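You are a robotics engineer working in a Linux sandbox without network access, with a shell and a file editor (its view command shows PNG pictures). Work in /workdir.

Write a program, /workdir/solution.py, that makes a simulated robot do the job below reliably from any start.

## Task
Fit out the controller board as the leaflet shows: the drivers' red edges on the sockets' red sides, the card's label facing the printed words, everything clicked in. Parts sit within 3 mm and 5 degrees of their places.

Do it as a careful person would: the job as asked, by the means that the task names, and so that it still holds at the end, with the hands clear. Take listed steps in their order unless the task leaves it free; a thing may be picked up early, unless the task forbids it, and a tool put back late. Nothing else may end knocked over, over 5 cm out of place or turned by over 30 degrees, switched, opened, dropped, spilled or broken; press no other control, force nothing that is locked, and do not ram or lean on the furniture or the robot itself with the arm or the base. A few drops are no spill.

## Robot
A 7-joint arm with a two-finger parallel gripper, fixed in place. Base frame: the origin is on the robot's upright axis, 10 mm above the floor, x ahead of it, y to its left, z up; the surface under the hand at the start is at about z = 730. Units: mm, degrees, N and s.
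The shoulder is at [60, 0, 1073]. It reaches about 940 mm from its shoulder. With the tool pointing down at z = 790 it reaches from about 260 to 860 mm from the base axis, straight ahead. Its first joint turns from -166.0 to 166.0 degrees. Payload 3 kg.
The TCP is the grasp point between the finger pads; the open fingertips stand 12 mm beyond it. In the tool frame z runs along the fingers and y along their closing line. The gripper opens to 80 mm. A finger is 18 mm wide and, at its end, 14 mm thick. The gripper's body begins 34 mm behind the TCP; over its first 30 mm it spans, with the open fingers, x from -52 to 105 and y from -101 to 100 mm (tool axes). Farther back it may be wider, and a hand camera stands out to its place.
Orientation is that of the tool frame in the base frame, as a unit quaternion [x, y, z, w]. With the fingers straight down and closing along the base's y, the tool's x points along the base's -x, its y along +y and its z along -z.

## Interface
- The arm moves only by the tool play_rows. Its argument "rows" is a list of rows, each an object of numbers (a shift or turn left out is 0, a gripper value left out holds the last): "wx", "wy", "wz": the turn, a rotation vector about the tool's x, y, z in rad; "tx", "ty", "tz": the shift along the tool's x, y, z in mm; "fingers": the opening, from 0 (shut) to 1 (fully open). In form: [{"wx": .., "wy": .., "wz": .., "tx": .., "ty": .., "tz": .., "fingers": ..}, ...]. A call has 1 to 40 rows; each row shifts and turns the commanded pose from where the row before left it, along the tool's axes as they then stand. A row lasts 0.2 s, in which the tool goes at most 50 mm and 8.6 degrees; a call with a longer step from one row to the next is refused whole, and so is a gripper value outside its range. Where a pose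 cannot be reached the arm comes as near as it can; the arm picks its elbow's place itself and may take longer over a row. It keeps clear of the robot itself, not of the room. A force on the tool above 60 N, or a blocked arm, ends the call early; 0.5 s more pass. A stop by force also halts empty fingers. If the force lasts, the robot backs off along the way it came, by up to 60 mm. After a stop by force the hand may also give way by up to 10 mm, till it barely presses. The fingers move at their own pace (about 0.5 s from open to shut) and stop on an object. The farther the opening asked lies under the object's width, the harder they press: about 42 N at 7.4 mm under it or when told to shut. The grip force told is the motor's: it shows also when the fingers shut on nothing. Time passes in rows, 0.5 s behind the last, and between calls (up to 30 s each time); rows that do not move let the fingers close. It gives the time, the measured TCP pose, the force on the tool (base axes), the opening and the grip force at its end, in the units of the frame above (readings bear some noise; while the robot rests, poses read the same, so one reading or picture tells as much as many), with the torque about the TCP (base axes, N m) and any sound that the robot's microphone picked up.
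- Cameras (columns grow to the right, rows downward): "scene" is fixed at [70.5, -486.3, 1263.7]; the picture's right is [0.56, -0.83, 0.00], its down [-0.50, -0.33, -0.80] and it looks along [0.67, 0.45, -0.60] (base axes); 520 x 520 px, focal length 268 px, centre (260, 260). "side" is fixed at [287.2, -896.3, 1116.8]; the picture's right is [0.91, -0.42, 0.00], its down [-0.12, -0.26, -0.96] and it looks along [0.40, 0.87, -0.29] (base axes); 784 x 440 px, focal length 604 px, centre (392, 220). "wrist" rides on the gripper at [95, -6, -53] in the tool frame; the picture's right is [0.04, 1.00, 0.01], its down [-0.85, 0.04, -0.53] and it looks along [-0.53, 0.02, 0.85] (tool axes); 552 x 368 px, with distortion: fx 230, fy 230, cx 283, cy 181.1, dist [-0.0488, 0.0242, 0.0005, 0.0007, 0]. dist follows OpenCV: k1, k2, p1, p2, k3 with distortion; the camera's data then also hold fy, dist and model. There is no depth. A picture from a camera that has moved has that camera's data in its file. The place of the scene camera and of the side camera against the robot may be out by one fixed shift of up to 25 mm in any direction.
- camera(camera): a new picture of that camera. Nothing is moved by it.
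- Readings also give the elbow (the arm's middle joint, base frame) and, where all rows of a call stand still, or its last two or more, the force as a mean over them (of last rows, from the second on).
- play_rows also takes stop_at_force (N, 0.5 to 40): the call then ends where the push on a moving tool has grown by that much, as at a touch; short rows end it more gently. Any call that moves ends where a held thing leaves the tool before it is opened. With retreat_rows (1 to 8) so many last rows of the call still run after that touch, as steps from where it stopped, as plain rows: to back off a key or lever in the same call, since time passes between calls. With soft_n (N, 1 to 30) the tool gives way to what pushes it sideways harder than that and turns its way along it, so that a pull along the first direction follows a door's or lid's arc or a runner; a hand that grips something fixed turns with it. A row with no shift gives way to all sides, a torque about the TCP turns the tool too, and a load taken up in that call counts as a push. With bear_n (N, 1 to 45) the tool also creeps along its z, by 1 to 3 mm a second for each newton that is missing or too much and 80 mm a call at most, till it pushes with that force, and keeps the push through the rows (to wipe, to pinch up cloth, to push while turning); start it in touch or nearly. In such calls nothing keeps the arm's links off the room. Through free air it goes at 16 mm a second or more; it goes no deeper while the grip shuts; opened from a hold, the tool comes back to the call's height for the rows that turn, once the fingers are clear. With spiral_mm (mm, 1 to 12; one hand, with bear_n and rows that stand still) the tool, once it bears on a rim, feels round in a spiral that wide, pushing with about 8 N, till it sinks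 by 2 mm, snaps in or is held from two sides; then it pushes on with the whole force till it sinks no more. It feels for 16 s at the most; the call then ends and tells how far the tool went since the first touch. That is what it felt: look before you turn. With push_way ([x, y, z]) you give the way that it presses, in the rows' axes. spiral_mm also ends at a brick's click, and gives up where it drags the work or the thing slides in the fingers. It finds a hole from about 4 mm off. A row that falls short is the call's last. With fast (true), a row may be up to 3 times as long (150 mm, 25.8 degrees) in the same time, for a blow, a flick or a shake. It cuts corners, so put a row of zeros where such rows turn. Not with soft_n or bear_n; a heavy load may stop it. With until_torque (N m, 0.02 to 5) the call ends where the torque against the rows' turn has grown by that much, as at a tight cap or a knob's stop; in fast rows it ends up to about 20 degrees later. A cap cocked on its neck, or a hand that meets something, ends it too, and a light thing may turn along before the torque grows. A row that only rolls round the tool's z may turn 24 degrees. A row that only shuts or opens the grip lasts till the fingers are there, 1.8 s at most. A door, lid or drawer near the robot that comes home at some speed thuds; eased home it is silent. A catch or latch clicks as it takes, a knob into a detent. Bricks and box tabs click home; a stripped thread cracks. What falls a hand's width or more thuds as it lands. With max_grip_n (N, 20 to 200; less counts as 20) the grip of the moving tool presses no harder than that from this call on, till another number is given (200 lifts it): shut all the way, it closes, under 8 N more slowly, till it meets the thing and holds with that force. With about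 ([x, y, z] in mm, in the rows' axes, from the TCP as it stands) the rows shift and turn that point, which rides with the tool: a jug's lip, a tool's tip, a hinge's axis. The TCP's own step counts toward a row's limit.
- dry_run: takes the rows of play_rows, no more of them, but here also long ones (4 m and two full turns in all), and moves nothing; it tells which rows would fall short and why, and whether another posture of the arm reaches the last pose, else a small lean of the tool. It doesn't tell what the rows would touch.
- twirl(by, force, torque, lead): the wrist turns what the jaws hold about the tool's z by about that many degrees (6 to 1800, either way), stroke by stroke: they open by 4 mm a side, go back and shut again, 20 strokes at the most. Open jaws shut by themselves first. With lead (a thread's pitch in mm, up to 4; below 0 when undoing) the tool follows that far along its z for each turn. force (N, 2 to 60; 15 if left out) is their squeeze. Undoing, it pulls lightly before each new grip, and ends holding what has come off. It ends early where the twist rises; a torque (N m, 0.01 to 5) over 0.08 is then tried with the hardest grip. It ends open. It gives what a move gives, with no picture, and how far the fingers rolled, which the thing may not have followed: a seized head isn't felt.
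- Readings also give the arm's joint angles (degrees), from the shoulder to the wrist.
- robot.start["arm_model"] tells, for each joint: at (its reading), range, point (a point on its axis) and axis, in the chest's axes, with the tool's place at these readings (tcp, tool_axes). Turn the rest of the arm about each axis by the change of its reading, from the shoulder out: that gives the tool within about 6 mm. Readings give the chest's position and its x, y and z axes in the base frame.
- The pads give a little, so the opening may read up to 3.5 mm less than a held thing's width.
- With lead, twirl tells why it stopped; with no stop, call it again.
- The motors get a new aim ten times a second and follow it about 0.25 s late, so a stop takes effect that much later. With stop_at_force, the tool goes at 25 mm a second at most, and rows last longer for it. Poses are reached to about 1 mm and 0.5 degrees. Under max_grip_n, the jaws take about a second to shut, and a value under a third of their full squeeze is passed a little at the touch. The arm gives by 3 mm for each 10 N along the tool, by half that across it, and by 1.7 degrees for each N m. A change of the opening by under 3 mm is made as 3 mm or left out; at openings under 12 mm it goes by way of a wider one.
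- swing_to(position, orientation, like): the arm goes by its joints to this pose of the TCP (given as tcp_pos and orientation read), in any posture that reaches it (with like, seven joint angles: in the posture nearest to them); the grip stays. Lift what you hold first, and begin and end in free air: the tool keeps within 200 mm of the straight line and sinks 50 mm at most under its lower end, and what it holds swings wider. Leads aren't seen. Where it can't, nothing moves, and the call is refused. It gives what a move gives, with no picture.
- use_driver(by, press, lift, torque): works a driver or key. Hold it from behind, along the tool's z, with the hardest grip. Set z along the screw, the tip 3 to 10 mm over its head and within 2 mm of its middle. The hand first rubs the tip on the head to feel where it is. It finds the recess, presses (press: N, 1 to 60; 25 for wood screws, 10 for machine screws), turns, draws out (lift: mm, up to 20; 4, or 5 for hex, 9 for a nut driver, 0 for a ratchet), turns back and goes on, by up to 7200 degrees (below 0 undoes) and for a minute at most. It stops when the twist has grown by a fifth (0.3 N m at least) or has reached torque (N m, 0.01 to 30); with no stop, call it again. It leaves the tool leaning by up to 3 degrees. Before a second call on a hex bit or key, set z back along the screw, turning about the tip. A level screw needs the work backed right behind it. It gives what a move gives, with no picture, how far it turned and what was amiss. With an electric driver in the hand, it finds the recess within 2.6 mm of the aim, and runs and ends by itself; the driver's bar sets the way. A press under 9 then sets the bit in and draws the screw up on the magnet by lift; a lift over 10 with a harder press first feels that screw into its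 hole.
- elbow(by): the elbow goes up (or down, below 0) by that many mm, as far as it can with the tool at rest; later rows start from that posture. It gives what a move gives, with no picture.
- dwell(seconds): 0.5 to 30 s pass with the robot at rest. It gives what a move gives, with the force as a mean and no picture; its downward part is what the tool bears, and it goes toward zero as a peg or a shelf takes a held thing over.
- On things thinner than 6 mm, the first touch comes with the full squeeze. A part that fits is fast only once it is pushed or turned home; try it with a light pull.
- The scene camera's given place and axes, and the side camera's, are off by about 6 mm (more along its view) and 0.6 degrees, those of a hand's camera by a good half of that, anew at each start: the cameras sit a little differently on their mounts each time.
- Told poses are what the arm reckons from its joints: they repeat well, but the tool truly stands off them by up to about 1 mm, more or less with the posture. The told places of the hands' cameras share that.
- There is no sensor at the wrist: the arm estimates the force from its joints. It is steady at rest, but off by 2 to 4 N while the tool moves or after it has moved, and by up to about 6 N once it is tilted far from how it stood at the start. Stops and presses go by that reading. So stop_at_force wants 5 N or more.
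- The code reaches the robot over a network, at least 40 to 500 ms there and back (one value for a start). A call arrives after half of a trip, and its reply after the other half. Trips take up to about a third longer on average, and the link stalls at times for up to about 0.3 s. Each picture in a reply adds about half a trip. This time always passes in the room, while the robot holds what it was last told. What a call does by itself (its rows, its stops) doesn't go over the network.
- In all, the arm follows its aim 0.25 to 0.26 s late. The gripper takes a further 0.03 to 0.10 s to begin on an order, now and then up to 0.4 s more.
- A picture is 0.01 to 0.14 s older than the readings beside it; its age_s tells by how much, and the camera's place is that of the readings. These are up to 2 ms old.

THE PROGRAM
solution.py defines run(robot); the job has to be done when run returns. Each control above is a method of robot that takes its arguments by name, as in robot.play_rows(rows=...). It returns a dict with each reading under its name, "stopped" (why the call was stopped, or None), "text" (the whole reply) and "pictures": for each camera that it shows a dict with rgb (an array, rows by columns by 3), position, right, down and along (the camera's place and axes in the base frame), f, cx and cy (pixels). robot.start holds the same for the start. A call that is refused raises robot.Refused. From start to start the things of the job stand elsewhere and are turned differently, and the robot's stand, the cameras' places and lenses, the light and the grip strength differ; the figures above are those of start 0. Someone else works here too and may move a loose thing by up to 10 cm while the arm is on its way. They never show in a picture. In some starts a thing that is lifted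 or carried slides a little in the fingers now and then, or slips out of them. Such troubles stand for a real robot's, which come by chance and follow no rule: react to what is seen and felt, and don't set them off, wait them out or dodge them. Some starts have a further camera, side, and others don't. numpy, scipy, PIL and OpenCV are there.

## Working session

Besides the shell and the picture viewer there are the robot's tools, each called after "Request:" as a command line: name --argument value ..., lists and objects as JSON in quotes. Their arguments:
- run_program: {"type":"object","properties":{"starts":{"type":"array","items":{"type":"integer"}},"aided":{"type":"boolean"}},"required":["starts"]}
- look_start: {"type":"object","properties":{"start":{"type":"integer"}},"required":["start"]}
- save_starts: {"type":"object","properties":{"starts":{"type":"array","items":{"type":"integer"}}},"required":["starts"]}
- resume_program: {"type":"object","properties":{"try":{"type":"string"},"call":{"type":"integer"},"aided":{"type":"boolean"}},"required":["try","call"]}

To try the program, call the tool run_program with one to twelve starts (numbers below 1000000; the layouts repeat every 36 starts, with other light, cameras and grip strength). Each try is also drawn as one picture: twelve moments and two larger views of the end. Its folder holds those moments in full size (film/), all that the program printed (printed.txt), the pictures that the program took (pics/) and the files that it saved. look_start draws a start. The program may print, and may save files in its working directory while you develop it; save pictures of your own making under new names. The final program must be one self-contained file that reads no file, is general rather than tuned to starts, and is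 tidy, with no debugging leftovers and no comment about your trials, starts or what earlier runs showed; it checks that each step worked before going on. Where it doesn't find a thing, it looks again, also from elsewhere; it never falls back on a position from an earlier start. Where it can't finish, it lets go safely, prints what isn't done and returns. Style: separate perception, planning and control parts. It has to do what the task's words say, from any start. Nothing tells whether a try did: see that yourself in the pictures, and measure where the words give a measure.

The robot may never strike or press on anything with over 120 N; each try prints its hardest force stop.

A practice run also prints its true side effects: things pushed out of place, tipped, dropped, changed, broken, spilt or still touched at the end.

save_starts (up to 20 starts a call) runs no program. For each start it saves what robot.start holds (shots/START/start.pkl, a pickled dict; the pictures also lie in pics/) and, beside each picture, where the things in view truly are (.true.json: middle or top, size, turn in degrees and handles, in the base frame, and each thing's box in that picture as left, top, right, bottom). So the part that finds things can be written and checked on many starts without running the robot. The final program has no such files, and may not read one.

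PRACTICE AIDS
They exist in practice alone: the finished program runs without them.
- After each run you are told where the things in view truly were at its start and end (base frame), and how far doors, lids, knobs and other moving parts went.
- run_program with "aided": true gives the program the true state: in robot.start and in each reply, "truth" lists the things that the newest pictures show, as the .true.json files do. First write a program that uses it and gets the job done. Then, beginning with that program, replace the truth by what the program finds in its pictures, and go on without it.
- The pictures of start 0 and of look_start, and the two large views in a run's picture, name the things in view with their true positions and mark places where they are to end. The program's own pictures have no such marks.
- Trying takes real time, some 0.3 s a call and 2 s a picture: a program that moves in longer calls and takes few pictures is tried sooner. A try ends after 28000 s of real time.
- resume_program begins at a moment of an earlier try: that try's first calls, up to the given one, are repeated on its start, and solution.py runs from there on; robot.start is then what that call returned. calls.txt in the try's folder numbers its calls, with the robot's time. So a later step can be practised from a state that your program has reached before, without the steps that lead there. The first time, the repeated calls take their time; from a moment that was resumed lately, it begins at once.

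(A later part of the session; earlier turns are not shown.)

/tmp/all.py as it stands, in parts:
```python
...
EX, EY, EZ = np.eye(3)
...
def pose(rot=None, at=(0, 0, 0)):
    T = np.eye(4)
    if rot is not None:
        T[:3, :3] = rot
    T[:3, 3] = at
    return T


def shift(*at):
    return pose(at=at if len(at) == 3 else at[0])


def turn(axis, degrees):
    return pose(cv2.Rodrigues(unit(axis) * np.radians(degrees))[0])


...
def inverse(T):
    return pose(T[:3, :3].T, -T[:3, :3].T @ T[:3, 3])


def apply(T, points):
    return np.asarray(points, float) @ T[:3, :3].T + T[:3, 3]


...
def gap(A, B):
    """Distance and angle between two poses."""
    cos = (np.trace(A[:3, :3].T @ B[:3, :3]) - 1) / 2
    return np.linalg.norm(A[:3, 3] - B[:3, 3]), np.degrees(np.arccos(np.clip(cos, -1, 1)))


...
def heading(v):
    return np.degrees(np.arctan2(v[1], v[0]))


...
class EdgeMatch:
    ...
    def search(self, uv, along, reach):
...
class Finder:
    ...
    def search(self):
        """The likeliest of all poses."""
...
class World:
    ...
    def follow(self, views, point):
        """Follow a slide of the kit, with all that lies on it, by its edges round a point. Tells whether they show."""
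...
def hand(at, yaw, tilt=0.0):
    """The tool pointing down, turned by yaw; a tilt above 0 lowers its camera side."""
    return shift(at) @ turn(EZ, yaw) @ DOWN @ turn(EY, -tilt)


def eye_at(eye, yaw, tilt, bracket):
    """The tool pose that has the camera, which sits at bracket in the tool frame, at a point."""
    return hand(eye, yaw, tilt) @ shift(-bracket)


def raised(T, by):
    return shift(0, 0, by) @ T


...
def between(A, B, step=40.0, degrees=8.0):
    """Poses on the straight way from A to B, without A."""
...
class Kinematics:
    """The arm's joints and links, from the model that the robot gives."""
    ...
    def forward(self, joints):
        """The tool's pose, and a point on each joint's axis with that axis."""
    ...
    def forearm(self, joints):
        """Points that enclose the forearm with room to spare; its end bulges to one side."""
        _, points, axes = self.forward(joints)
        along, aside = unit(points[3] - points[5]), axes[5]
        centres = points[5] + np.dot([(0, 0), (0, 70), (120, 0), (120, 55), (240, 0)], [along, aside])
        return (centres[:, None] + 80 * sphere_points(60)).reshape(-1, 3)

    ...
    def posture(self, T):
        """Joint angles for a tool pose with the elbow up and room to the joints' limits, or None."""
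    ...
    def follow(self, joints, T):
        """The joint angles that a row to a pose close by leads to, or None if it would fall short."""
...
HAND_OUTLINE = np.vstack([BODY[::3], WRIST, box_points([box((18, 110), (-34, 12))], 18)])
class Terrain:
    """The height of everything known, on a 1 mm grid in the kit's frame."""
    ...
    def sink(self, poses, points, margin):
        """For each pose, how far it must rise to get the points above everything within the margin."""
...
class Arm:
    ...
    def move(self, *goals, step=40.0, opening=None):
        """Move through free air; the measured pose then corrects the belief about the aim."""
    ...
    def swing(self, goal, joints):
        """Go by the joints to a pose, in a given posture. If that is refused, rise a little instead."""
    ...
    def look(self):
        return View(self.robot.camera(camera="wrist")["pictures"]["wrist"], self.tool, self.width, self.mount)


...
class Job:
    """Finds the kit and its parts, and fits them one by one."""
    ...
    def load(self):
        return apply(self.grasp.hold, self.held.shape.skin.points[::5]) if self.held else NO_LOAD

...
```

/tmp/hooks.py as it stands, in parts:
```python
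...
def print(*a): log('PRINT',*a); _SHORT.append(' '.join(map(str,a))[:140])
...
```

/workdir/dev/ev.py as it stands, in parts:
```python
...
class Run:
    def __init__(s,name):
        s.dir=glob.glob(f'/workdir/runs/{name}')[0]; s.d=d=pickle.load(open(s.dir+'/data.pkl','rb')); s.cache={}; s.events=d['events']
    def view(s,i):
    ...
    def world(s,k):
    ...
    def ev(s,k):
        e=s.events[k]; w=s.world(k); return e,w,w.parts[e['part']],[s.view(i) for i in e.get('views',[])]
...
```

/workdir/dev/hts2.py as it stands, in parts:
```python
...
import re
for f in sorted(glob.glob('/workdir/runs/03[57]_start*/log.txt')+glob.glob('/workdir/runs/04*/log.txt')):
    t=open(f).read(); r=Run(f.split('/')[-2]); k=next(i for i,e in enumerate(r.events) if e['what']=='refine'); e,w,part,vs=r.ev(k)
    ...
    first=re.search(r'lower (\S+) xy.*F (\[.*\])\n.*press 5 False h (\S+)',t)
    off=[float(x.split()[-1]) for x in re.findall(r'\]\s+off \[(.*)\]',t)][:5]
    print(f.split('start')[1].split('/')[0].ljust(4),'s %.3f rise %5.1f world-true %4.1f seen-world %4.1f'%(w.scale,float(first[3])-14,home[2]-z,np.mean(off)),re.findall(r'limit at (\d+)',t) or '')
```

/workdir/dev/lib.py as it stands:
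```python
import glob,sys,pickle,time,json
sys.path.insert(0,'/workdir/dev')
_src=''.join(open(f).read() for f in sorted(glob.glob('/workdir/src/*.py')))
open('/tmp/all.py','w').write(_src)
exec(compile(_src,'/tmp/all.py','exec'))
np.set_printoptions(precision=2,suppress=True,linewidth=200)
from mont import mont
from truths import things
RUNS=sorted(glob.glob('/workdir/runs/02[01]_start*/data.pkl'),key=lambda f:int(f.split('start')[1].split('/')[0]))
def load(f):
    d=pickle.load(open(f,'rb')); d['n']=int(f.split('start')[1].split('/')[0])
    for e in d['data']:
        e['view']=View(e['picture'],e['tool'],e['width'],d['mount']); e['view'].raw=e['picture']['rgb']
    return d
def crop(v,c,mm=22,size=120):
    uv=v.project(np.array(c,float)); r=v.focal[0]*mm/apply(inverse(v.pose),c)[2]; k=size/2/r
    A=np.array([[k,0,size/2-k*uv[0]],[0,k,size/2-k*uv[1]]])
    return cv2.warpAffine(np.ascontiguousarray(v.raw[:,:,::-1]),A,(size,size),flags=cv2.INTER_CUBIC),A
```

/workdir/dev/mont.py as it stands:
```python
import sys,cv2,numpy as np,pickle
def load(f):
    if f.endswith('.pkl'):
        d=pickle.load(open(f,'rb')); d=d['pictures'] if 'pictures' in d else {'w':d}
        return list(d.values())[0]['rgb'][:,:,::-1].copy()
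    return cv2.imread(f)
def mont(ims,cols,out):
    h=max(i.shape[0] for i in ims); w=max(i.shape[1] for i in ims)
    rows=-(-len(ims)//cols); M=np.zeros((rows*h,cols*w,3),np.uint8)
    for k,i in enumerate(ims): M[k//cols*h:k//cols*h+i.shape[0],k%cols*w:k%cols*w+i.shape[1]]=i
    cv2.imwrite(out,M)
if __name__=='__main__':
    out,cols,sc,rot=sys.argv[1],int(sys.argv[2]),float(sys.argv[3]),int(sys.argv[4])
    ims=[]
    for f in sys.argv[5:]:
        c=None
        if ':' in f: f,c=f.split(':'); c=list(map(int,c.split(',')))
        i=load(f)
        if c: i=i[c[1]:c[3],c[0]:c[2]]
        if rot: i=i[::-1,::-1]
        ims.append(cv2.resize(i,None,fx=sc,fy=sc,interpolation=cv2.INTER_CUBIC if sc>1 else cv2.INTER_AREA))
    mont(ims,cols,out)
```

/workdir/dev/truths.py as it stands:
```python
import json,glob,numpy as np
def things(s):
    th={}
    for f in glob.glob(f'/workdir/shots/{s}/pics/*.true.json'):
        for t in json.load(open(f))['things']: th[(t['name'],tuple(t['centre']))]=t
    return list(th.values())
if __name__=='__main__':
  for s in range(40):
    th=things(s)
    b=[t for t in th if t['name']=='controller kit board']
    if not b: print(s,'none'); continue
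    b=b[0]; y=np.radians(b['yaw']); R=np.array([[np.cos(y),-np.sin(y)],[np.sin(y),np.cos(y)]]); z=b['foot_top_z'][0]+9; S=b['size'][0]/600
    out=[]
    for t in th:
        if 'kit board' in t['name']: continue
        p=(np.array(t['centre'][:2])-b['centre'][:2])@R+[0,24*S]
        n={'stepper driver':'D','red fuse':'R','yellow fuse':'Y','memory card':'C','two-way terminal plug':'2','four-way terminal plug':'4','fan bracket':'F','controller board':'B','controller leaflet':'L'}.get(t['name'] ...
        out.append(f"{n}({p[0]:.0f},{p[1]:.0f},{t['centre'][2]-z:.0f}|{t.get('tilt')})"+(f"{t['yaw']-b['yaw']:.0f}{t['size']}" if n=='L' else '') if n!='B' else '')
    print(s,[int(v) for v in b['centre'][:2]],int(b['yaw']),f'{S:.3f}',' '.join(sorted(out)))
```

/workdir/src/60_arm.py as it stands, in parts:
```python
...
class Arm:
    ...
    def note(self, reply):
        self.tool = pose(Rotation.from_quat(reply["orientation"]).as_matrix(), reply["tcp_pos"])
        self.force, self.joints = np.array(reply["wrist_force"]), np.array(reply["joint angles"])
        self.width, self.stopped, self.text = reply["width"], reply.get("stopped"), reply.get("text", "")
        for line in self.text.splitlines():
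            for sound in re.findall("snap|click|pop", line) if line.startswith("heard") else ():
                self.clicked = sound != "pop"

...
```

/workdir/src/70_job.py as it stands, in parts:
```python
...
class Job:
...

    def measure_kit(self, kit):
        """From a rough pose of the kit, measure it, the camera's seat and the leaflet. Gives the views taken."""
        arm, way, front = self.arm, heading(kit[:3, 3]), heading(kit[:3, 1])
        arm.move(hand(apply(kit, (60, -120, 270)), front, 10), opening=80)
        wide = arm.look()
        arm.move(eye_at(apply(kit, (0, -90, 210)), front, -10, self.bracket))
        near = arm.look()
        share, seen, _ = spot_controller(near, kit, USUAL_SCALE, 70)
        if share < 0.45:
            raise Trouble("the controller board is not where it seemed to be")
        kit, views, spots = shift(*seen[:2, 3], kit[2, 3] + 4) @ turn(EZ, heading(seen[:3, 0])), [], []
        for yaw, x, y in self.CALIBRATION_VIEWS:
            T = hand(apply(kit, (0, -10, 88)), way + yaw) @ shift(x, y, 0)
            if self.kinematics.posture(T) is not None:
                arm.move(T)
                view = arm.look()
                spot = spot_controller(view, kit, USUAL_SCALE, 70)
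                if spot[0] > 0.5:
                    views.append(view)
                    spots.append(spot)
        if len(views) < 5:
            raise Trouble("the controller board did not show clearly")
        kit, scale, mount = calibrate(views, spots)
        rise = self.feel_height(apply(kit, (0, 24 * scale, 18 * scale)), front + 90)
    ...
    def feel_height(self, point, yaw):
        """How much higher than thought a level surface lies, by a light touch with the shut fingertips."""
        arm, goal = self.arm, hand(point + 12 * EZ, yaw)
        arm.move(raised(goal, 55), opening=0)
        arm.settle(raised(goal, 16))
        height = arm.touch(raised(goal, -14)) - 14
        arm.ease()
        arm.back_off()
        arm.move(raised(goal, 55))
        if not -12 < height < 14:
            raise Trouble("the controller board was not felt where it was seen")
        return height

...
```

```bash
cd /workdir/dev; cat > hts3.py <<'EOF'
from ev import *
import re
for f in sorted(glob.glob('/workdir/runs/03[57]_start*/log.txt')+glob.glob('/workdir/runs/04*/log.txt')):
    t=open(f).read(); r=Run(f.split('/')[-2]); k=next(i for i,e in enumerate(r.events) if e['what']=='refine'); e,w,part,vs=r.ev(k)
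    home=apply(w.home(w.seats[0]),part.shape.middle); z=min((x['centre'] for x in vs[-1].truth if 'driver' in x['name']),key=lambda c:np.linalg.norm(home-c))[2]
    q=re.search(r' q (\[.*\])',t)[1]
    off=[float(x.split()[-1]) for x in re.findall(r'\]\s+off \[(.*)\]',t)][:5]
    st=pickle.load(open(f.replace('log.txt','data.pkl'),'rb'))['start']
    print(f.split('start')[1].split('/')[0].ljust(4),'w-t %4.1f seen-w %4.1f'%(home[2]-z,np.mean(off)),q,'start',np.int32(st['joint angles']))
EOF
./py hts3.py; cat ev.py
```

```text
33   w-t  0.6 seen-w  0.2 [ -45   37   18  114  -22   31 -107] start [-42 -22  -2 150  -1  51 -43]
41   w-t  0.2 seen-w  0.9 [ -24   42   -9  105   11   33 -131] start [  0 -19 -21 151  -9  47 -13]
42   w-t  0.1 seen-w  0.4 [ 47  40   0 105   0  33 -96] start [ 76 -10   5 137   1  53  81]
43   w-t  0.1 seen-w  0.4 [ 13  49  25  95 -29  41 -85] start [  0 -23   0 145   0  58   0]
44   w-t  0.3 seen-w  0.1 [ -18   32   -5  121    5   25 -111] start [ 14 -28   0 159   0  49  15]
45   w-t -0.5 seen-w  0.2 [  1  41  26 110 -30  35 -49] start [ -2 -42  -7 154  -5  67  -5]
46   w-t  0.5 seen-w  0.2 [  11   43  -12  102   14   35 -105] start [ 15 -29 -50 142 -25  59 -17]
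47   w-t -0.1 seen-w  0.5 [ -27   36    5  115   -6   28 -112] start [-18 -31 -13 156  -8  54 -25]
48   w-t  0.0 seen-w  0.5 [  30   43   -2   99    2   37 -117] start [ 62  -5   1 133   0  52  64]
49   w-t  0.4 seen-w  0.6 [  -6   32   -5  121    5   25 -112] start [ 25  -9   0 129   0  60  26]
50   w-t  0.5 seen-w  0.9 [ -6  40  15 107 -17  34 -70] start [ 11 -18   0 144   0  53  11]
51   w-t -0.3 seen-w  0.7 [  34   41    2  102   -3   36 -105] start [ 68 -26  23 155  13  49  81]
52   w-t -0.1 seen-w  0.2 [ -31   37    6  112   -7   30 -110] start [ -9 -32   0 151   0  61 -10]
53   w-t  0.8 seen-w  0.3 [ -14   36    0  114   -1   29 -115] start [  2 -18 -20 144  -8  52 -12]
54   w-t  0.3 seen-w  0.6 [  22   43    6  101   -8   35 -103] start [ 18  -8 -28 128  -4  58  -7]
55   w-t  0.0 seen-w  0.2 [   0   38  -14  110   16   32 -120] start [ 38 -16   0 142   0  54  38]
56   w-t  0.9 seen-w  1.3 [ -95   44   31  109  -37   36 -100] start [-106  -19    0  149    0   50 -107]
57   w-t -0.0 seen-w  0.4 [ -31   42   -5  103    6   35 -125] start [  5  -8  -9 136  -1  52  -3]
58   w-t  0.3 seen-w  0.8 [-29  36  10 117 -13  27 -99] start [-12 -20  -2 141  -1  59 -14]
59   w-t  0.8 seen-w  0.8 [-44  40  22 111 -27  32 -94] start [-47 -12  -2 143   0  49 -48]
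60   w-t  0.2 seen-w  0.9 [  33   45    0   96    0   38 -104] start [ 65 -16  21 142   7  53  82]
61   w-t  0.2 seen-w  0.2 [  33   41    0  103    0   35 -111] start [ 66  -7   1 130   0  57  67]
62   w-t  0.5 seen-w  0.8 [  21   41    9  104  -10   35 -100] start [ 35 -17   0 146   0  51  35]
65   w-t  0.1 seen-w  0.3 [ -28   38   -5  110    6   30 -127] start [  7 -11   0 135   0  55   7]
496  w-t  0.5 seen-w  0.6 [  33   42   -3  103    4   34 -105] start [ 70  -1   0 129   0  52  70]
1077 w-t  0.6 seen-w  0.1 [   1   40  -27  113   32   33 -143] start [ 29 -15 -55 131 -14  58 -17]
1157 w-t -1.1 seen-w  1.8 [  96  -63 -124  100  -65   54  -88] start [  9 -29 -55 138 -27  62 -28]
2081 w-t  2.1 seen-w -2.4 [  96  -60 -124  105  -64   52  -80] start [ 33 -13 -52 138 -13  51 -10]
from lib import *
class Run:
    def __init__(s,name):
        s.dir=glob.glob(f'/workdir/runs/{name}')[0]; s.d=d=pickle.load(open(s.dir+'/data.pkl','rb')); s.cache={}; s.events=d['events']
    def view(s,i):
        if i not in s.cache:
            e=s.d['views'][i]; p=dict(e['picture']); p['rgb']=cv2.imdecode(p['rgb'],1)
            v=View(p,e['tool'],e['width'],s.d['mount']); v.raw=p['rgb']; v.i=i; v.truth=e['truth']; s.cache[i]=v
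            if len(s.cache)>40: s.cache.pop(next(iter(s.cache)))
        return s.cache[i]
    def world(s,k):
        st=s.events[k]['state']; d=s.d
        if not hasattr(s,'w'):
            w=World.__new__(World); w.scale,w.table=d['scale'],d['table']; w.palette=Palette.__new__(Palette); vars(w.palette).update(d['palette'])
            w.kit,w.board=Thing(Shape(draw_kit(),w.scale,2.5)),Thing(Shape(draw_controller(),w.scale,2.0)); w.leaflet=Thing(Shape(draw_leaflet(),1.0,50))
            w.parts,w.seats=list_kit(w.scale); s.w=w
        w=s.w; w.kit.pose,w.board.pose,w.leaflet.pose=st['kit'],st['board'],st['leaflet']
        w.heaps=Thing(Shape(([(None,b) for b in st['heaps'][0]],[]),1.0),st['heaps'][1]) if st['heaps'] else Thing(None)
        for p,(T,r,se) in zip(w.parts,st['parts']): p.pose,p.resting,p.seated=T,r,se
        for se,i in zip(w.seats,st.get('seats',[None]*11)): se.part=None if i is None else w.parts[i]
        return w
    def ev(s,k):
        e=s.events[k]; w=s.world(k); return e,w,w.parts[e['part']],[s.view(i) for i in e.get('views',[])]
def draw(v,shape,T,mm=22,size=200,col=(0,255,0),c=None,plain=False):
    im,A=crop(v,apply(T,shape.middle) if c is None else c,mm,size)
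    if not plain:
        m=EdgeMatch(v,shape,T,1.5)
        for p in v.project(apply(T,m.points))@A[:,:2].T+A[:,2]: cv2.circle(im,tuple(np.int32(p*4)),2,col,-1,cv2.LINE_AA,2)
    return im
def grid(ims,n,f='/tmp/o.png'):
    h,w=ims[0].shape[:2]; ims=list(ims)+[np.zeros_like(ims[0])]*(-len(ims)%n)
    cv2.imwrite(f,np.vstack([np.hstack(ims[i:i+n]) for i in range(0,len(ims),n)]))
def label(im,t): cv2.putText(im,str(t),(2,12),0,0.42,(255,255,255),2); cv2.putText(im,str(t),(2,12),0,0.42,(0,0,0),1); return im
if __name__=='__main__':
    r=Run(sys.argv[1]); ims=[]; plain='-p' in sys.argv
    for k in [int(a) for a in sys.argv[2:] if a[0]!='-']:
        e,w,part,vs=r.ev(k)
        for v in vs:
            T=v.tool@e['pose'] if e['what']=='hold' else e['pose']
            ims.append(label(draw(v,part.shape,T,max(22,part.shape.radius*1.3),240,plain=plain),f'e{k} v{v.i}'))
    grid(ims,min(len(ims),6 if len(ims)>8 else 4))
def overlay(v,w,things=None,k=1.3):
    im=cv2.resize(np.ascontiguousarray(v.raw[:,:,::-1]),None,fx=k,fy=k,interpolation=cv2.INTER_CUBIC)
    for t in things or (w.kit,w.board):
        m=EdgeMatch(v,t.shape,t.pose,1.5,[(o.pose,o.shape.boxes) for o in (w.kit,w.board) if o is not t])
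        for p in (v.project(apply(t.pose,m.points))+.5)*k-.5: cv2.circle(im,tuple(np.int32(p*4)),2,(255,0,255),-1,cv2.LINE_AA,2)
    return label(im,f'v{v.i}')
def tru(v,w,name):
    return [(apply(inverse(w.kit.pose),t['centre']).round(1),round(wrap(t['yaw']-heading(w.kit.pose[:3,0])),1),t.get('size'),t.get('tilt')) for t in v.truth if name in t['name']]
```

```bash
cd /workdir/dev; cat lib.py | head -60; ls ../shots | tr '\n' ' '; ls ../shots/0; cat py
```

```text
import glob,sys,pickle,time,json
sys.path.insert(0,'/workdir/dev')
_src=''.join(open(f).read() for f in sorted(glob.glob('/workdir/src/*.py')))
open('/tmp/all.py','w').write(_src)
exec(compile(_src,'/tmp/all.py','exec'))
np.set_printoptions(precision=2,suppress=True,linewidth=200)
from mont import mont
from truths import things
RUNS=sorted(glob.glob('/workdir/runs/02[01]_start*/data.pkl'),key=lambda f:int(f.split('start')[1].split('/')[0]))
def load(f):
    d=pickle.load(open(f,'rb')); d['n']=int(f.split('start')[1].split('/')[0])
    for e in d['data']:
        e['view']=View(e['picture'],e['tool'],e['width'],d['mount']); e['view'].raw=e['picture']['rgb']
    return d
def crop(v,c,mm=22,size=120):
    uv=v.project(np.array(c,float)); r=v.focal[0]*mm/apply(inverse(v.pose),c)[2]; k=size/2/r
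    A=np.array([[k,0,size/2-k*uv[0]],[0,k,size/2-k*uv[1]]])
    return cv2.warpAffine(np.ascontiguousarray(v.raw[:,:,::-1]),A,(size,size),flags=cv2.INTER_CUBIC),A
0 1 10 11 12 13 14 15 16 17 18 19 2 20 21 22 23 24 25 26 27 28 29 3 30 31 32 33 34 35 36 37 38 39 4 5 6 7 8 9 pics
start.pkl
#!/bin/bash
PYTHONPATH=$PYTHONPATH:/workdir/dev OMP_NUM_THREADS=1 OPENBLAS_NUM_THREADS=1 exec python "$@"
```

```bash
cd /workdir/dev; cat truths.py; ls ../shots/pics | head; python3 - <<'EOF'
import json,glob
f=sorted(glob.glob('/workdir/shots/pics/*scene.true.json'))[0]; d=json.load(open(f)); print(f, type(d)); 
L=d if isinstance(d,list) else d.get('things',d)
for t in L: print({k:v for k,v in t.items() if k in('name','centre','yaw','size')})
EOF
```

```text
import json,glob,numpy as np
def things(s):
    th={}
    for f in glob.glob(f'/workdir/shots/{s}/pics/*.true.json'):
        for t in json.load(open(f))['things']: th[(t['name'],tuple(t['centre']))]=t
    return list(th.values())
if __name__=='__main__':
  for s in range(40):
    th=things(s)
    b=[t for t in th if t['name']=='controller kit board']
    if not b: print(s,'none'); continue
    b=b[0]; y=np.radians(b['yaw']); R=np.array([[np.cos(y),-np.sin(y)],[np.sin(y),np.cos(y)]]); z=b['foot_top_z'][0]+9; S=b['size'][0]/600
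    out=[]
    for t in th:
        if 'kit board' in t['name']: continue
        p=(np.array(t['centre'][:2])-b['centre'][:2])@R+[0,24*S]
        n={'stepper driver':'D','red fuse':'R','yellow fuse':'Y','memory card':'C','two-way terminal plug':'2','four-way terminal plug':'4','fan bracket':'F','controller board':'B','controller leaflet':'L'}.get(t['name'],t['name'])
        out.append(f"{n}({p[0]:.0f},{p[1]:.0f},{t['centre'][2]-z:.0f}|{t.get('tilt')})"+(f"{t['yaw']-b['yaw']:.0f}{t['size']}" if n=='L' else '') if n!='B' else '')
    print(s,[int(v) for v in b['centre'][:2]],int(b['yaw']),f'{S:.3f}',' '.join(sorted(out)))ls: cannot access '../shots/pics': No such file or directory
Traceback (most recent call last):
  File "<stdin>", line 2, in <module>
IndexError: list index out of range
```

```bash
cd /workdir/dev; cat > post.py <<'EOF'
from lib import *
for s in range(36):
    st=pickle.load(open(f'/workdir/shots/{s}/start.pkl','rb')); K=Kinematics(st)
    b=[t for t in things(s) if t['name']=='controller kit board']
    if not b: print(s,'none'); continue
    b=b[0]; S=b['size'][0]/600
    kit=shift(*b['centre'][:2],b['foot_top_z'][0]+9)@turn(EZ,b['yaw'])@shift(0,-24*S,0)
    way,front=heading(kit[:3,3]),heading(kit[:3,1])
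    tool=pose(Rotation.from_quat(st['orientation']).as_matrix(),st['tcp_pos']); br=apply(inverse(tool),st['pictures']['wrist']['position'])
    wide=hand(apply(kit,(60,-120,270)),front,10)
    goals=[eye_at(apply(kit,(0,-90,210)),front,-10,br)]+[T for T in (hand(apply(kit,(0,-10,92)),way+yaw)@shift(x,y,0) for yaw,x,y in Job.CALIBRATION_VIEWS) if K.posture(T) is not None]+[hand(apply(kit,(0,24,85)),front+90),hand(apply(kit,(0,24,30)),front+90)]
    def go(q,A,B):
        for T in between(A,B):
            n=K.follow(q,T)
            if n is not None: q=n
        return q
    q0=np.array(st['joint angles']); qw=go(q0,tool,wide); P=K.posture(wide)
    out=[]
    for q in (qw,P):
        A=wide; m=0
        for B in goals: q=go(q,A,B); A=B; m=max(m,abs(q[2]))
        out.append(f'{np.int32(q[:3])} max3 {m:.0f}')
    dev=max(gap(K.forward(j)[0],wide)[0] for j in np.linspace(qw,P,20)); low=min(K.forward(j)[0][2,3] for j in np.linspace(qw,P,20))-kit[2,3]
    path=np.array([apply(inverse(kit),K.forward(j)[0][:3,3]) for j in np.linspace(q0,P,20)])
    print(s,np.int32(q0[:3]),np.int32(qw[:3]),np.int32(P[:3]),'dev %.0f low %.0f'%(dev,low),'direct ymax %.0f zmin %.0f'%(path[:,1].max(),path[:,2].min()),out)
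EOF
./py post.py
```

```text
0 [  3 -17 -24] [  6 -11 -30] [-23  -9   0] dev 3 low 270 direct ymax -120 zmin 270 ['[-10  36   0] max3 37', '[-33  39  21] max3 40']
1 none
2 [67  0  0] [ 50  -1 -24] [25 -1  0] dev 0 low 270 direct ymax -88 zmin 240 ['[35 43  1] max3 35', '[18 45 19] max3 36']
3 none
4 [ 30 -17   0] [37 -6 -1] [36 -6  0] dev 0 low 270 direct ymax -120 zmin 270 ['[26 44 17] max3 37', '[25 44 18] max3 37']
5 none
6 none
7 [ 48 -17   0] [ 44   0 -17] [26  0  0] dev 0 low 270 direct ymax -120 zmin 270 ['[29 46  6] max3 29', '[18 48 19] max3 36']
8 none
9 [  0 -15  -1] [ 11 -16  16] [ 27 -15   0] dev 1 low 270 direct ymax -102 zmin 269 ['[ 0 41 27] max3 51', '[13 38 13] max3 37']
10 [ -7 -25 -21] [  0 -24 -13] [-11 -23   0] dev 1 low 270 direct ymax -120 zmin 270 ['[-11  31   8] max3 28', '[-24  33  20] max3 42']
11 none
12 none
13 none
14 [ 17 -19   0] [ 11 -12  -6] [  4 -12   0] dev 0 low 270 direct ymax -120 zmin 270 ['[-2 40 11] max3 32', '[-7 41 16] max3 38']
15 none
16 [ -3 -19  -1] [-13  -5 -24] [-38  -5   0] dev 1 low 270 direct ymax -95 zmin 270 ['[-28  37   3] max3 33', '[-46  40  21] max3 38']
17 [  0 -17  -1] [ -7  -9 -19] [-26  -9   0] dev 1 low 270 direct ymax -110 zmin 266 ['[-20  36   6] max3 28', '[-36  38  21] max3 39']
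18 none
19 none
20 none
21 [  9 -22 -47] [ 18  10 -71] [-51   3   0] dev 22 low 248 direct ymax -120 zmin 270 ['[-10  47 -28] max3 62', '[-56  44  20] max3 35']
22 none
23 none
24 [32 -7  0] [29  0 -6] [22  0  0] dev 0 low 270 direct ymax -120 zmin 270 ['[20 46 14] max3 30', '[15 47 19] max3 35']
25 [ 30 -15   0] [ 31  -2 -10] [21 -2  0] dev 0 low 270 direct ymax -120 zmin 259 ['[20 42 12] max3 28', '[13 43 20] max3 36']
26 [19 -4  0] [22 -5 -1] [20 -5  0] dev 0 low 270 direct ymax -120 zmin 241 ['[13 42 18] max3 36', '[12 42 20] max3 37']
27 [ -3 -18  -1] [-16   3 -28] [-45   2   0] dev 1 low 269 direct ymax -73 zmin 266 ['[-30  40   0] max3 39', '[-50  42  20] max3 35']
28 none
29 none
30 [ 31 -17   1] [ 24   6 -16] [8 5 0] dev 1 low 269 direct ymax -119 zmin 270 ['[13 47  7] max3 30', '[ 3 49 19] max3 33']
31 [-41 -26  -3] [-30 -14   2] [-28 -14   0] dev 0 low 270 direct ymax -120 zmin 240 ['[-40  35  24] max3 44', '[-38  35  22] max3 42']
32 [ 15 -29   0] [28 -6  0] [27 -6  0] dev 0 low 270 direct ymax -120 zmin 260 ['[18 43 19] max3 37', '[17 43 19] max3 38']
33 [-42 -22  -2] [-37  -4  -3] [-41  -4   0] dev 0 low 270 direct ymax -120 zmin 261 ['[-46  37  19] max3 35', '[-49  38  22] max3 39']
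34 [ -1 -19 -18] [ -5 -15 -31] [-37 -13   0] dev 5 low 270 direct ymax -106 zmin 270 ['[-21  32  -1] max3 38', '[-47  35  22] max3 41']
35 [-10 -24   0] [-19 -10 -23] [-43  -9   0] dev 2 low 270 direct ymax -97 zmin 270 ['[-34  34   5] max3 30', '[-52  37  22] max3 40']
```

```bash
cd /workdir; python3 - <<'EOF'
f='src/70_job.py'; s=open(f).read()
s=s.replace('''    def measure_kit(self, kit):
''','''    def hover(self, goal, opening=None):
        """Go through free air to a pose, ending with the elbow up: the tool's true place varies with the posture."""
        joints = self.kinematics.posture(goal)
        if joints is not None:
            self.arm.swing(goal, joints)
        self.arm.move(goal, opening=opening)

    def measure_kit(self, kit):
''')
s=s.replace("        arm.move(hand(apply(kit, (60, -120, 270)), front, 10), opening=80)\n","        self.hover(hand(apply(kit, (60, -120, 270)), front, 10), opening=80)\n")
s=s.replace("        arm.move(eye_at(apply(kit, (0, -90, 210)), front, -10, self.bracket))\n","        self.hover(eye_at(apply(kit, (0, -90, 210)), front, -10, self.bracket))\n")
s=s.replace("                arm.move(T)\n                view = arm.look()","                self.hover(T)\n                view = arm.look()")
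s=s.replace("        arm.move(raised(goal, 55), opening=0)\n","        self.hover(raised(goal, 55), opening=0)\n")
open(f,'w').write(s)
EOF
cat src/*.py | diff - dev/final_v3.py.txt
cd dev; cat > post2.py <<'EOF'
from ev import *
for f in sorted(glob.glob('/workdir/runs/03[57]_start*/log.txt')+glob.glob('/workdir/runs/04*/log.txt')):
    r=Run(f.split('/')[-2]); st=r.d['start']; K=Kinematics(st); w=r.world(0); kit=w.kit.pose
    way,front=heading(kit[:3,3]),heading(kit[:3,1]); br=np.array([95,-6,-53.])
    goals=[hand(apply(kit,(60,-120,270)),front,10),eye_at(apply(kit,(0,-90,210)),front,-10,br)]+[T for T in (hand(apply(kit,(0,-10,88)),way+yaw)@shift(x,y,0) for yaw,x,y in Job.CALIBRATION_VIEWS) if K.posture(T) is not None]+[hand(apply(kit,(0,24,85)),front+90)]
    ter=Terrain(w); q=np.array(st['joint angles']); out=[]; A=K.forward(q)[0]; old=[]; fore=[]
    for B in goals:
        P=K.posture(B)
        if P is None: out.append(999); continue
        Q=np.linspace(q,P,20); Ts=np.array([K.forward(j)[0] for j in Q]); out.append(-ter.sink(Ts,HAND_OUTLINE,5).max()); old.append(-ter.sink(np.array(between(A,B,10,3)),HAND_OUTLINE,5).max()); fore.append(min(-ter.sink(np.eye(4),K.forearm(j),5) for j in Q)); q=P; A=B
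    print(f.split('start')[1].split('/')[0].ljust(4),np.int32(out),'old %.0f fore %.0f'%(min(old),min(fore)),np.int32(q))
EOF
./py post2.py
```

```text
1879,1885d1878
<     def hover(self, goal, opening=None):
<         """Go through free air to a pose, ending with the elbow up: the tool's true place varies with the posture."""
<         joints = self.kinematics.posture(goal)
<         if joints is not None:
<             self.arm.swing(goal, joints)
<         self.arm.move(goal, opening=opening)
< 
1889c1882
<         self.hover(hand(apply(kit, (60, -120, 270)), front, 10), opening=80)
---
>         arm.move(hand(apply(kit, (60, -120, 270)), front, 10), opening=80)
1891c1884
<         self.hover(eye_at(apply(kit, (0, -90, 210)), front, -10, self.bracket))
---
>         arm.move(eye_at(apply(kit, (0, -90, 210)), front, -10, self.bracket))
1900c1893
<                 self.hover(T)
---
>                 arm.move(T)
1920c1913
<         self.hover(raised(goal, 55), opening=0)
---
>         arm.move(raised(goal, 55), opening=0)
33   [258 109  54  54  54  58  32  58  54  54  51] old 32 fore 183 [ -26   28    0  116    0   35 -119]
41   [245 110  55  55  55  58  32  58  55  55  52] old 32 fore 178 [ -33   35    0  106    0   38 -121]
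42   [264 113  54  54  30  30  30  58  54  54  51] old 30 fore 194 [ 47  34   0 107   0  38 -93]
43   [265 113  54  54  38  31  31  58  54  54  51] old 31 fore 201 [ 35  39   0  98   0  42 -99]
44   [242 113  54  54  54  38  31  58  54  54  51] old 31 fore 190 [ -24   25    0  123    0   31 -108]
45   [265 113  54  54  30  58  30  54  54  54  51] old 30 fore 201 [ 27  30   0 112   0  36 -67]
46   [265 113  54  54  30  30  30  58  54  54  51] old 30 fore 201 [  0  35   0 104   0  39 -93]
47   [264 110  55  55  55  58  32  58  55  55  52] old 32 fore 190 [ -21   29    0  116    0   34 -115]
48   [253 112  53  53  53  58  29  57  53  53  50] old 30 fore 181 [  28   37    0  100    0   42 -105]
49   [260 113  54  54  54  38  31  58  54  54  51] old 31 fore 196 [ -12   25    0  123    0   31 -108]
50   [264 110  55  55  32  32  32  55  55  55  52] old 33 fore 202 [  8  32   0 108   0  38 -81]
51   [234 109  54  54  54  38  31  58  54  54  51] old 32 fore 200 [  36   35    0  103    0   41 -102]
52   [265 113  54  54  54  58  31  58  54  54  51] old 31 fore 190 [ -24   30    0  113    0   35 -112]
53   [265 113  54  54  54  37  30  58  54  54  51] old 31 fore 195 [ -13   29    0  115    0   35 -108]
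54   [265 112  53  53  53  58  29  57  53  53  50] old 30 fore 188 [  29   36    0  102    0   40 -105]
55   [259 113  54  54  54  38  31  58  54  54  51] old 31 fore 198 [ -13   30    0  112    0   37 -106]
56   [260 113  54  54  54  58  30  58  54  54  51] old 30 fore 189 [ -64   30    0  113    0   35 -115]
57   [241 109  54  54  54  58  31  58  54  54  51] old 32 fore 177 [ -37   35    0  104    0   39 -120]
58   [265 112  53  53  53  36  29  57  53  53  50] old 29 fore 188 [ -18   28    0  118    0   32 -108]
59   [257 113  54  54  54  38  31  58  54  54  51] old 31 fore 190 [ -21   30    0  114    0   35 -108]
60   [264 112  53  53  53  58  29  57  53  53  50] old 29 fore 198 [  33   38    0   98    0   43 -104]
61   [262 113  54  54  54  58  30  58  54  54  51] old 30 fore 189 [  32   34    0  104    0   40 -106]
62   [259 112  53  53  53  36  29  57  53  53  50] old 29 fore 198 [  31   33    0  106    0   39 -102]
65   [249 112  53  53  53  57  29  57  53  53  50] old 30 fore 183 [ -33   31    0  112    0   35 -119]
496  [252 113  54  54  54  37  30  58  54  54  51] old 31 fore 198 [  29   35    0  105    0   39 -103]
1077 [265 110  54  54  54  58  32  58  54  54  51] old 32 fore 183 [ -26   28    0  116    0   35 -119]
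1157 [264 110  55  55  55  59  32  59  55  55  52] old 33 fore 178 [ -33   34    0  106    0   38 -121]
2081 [238 112  53  53  53  57  29  57  53  53  50] old 30 fore 183 [ -33   31    0  111    0   36 -119]
```

```bash
cd /workdir; cat src/*.py dev/hooks.py > solution.py; python3 -c "import solution"
```

```text
(no output)
```

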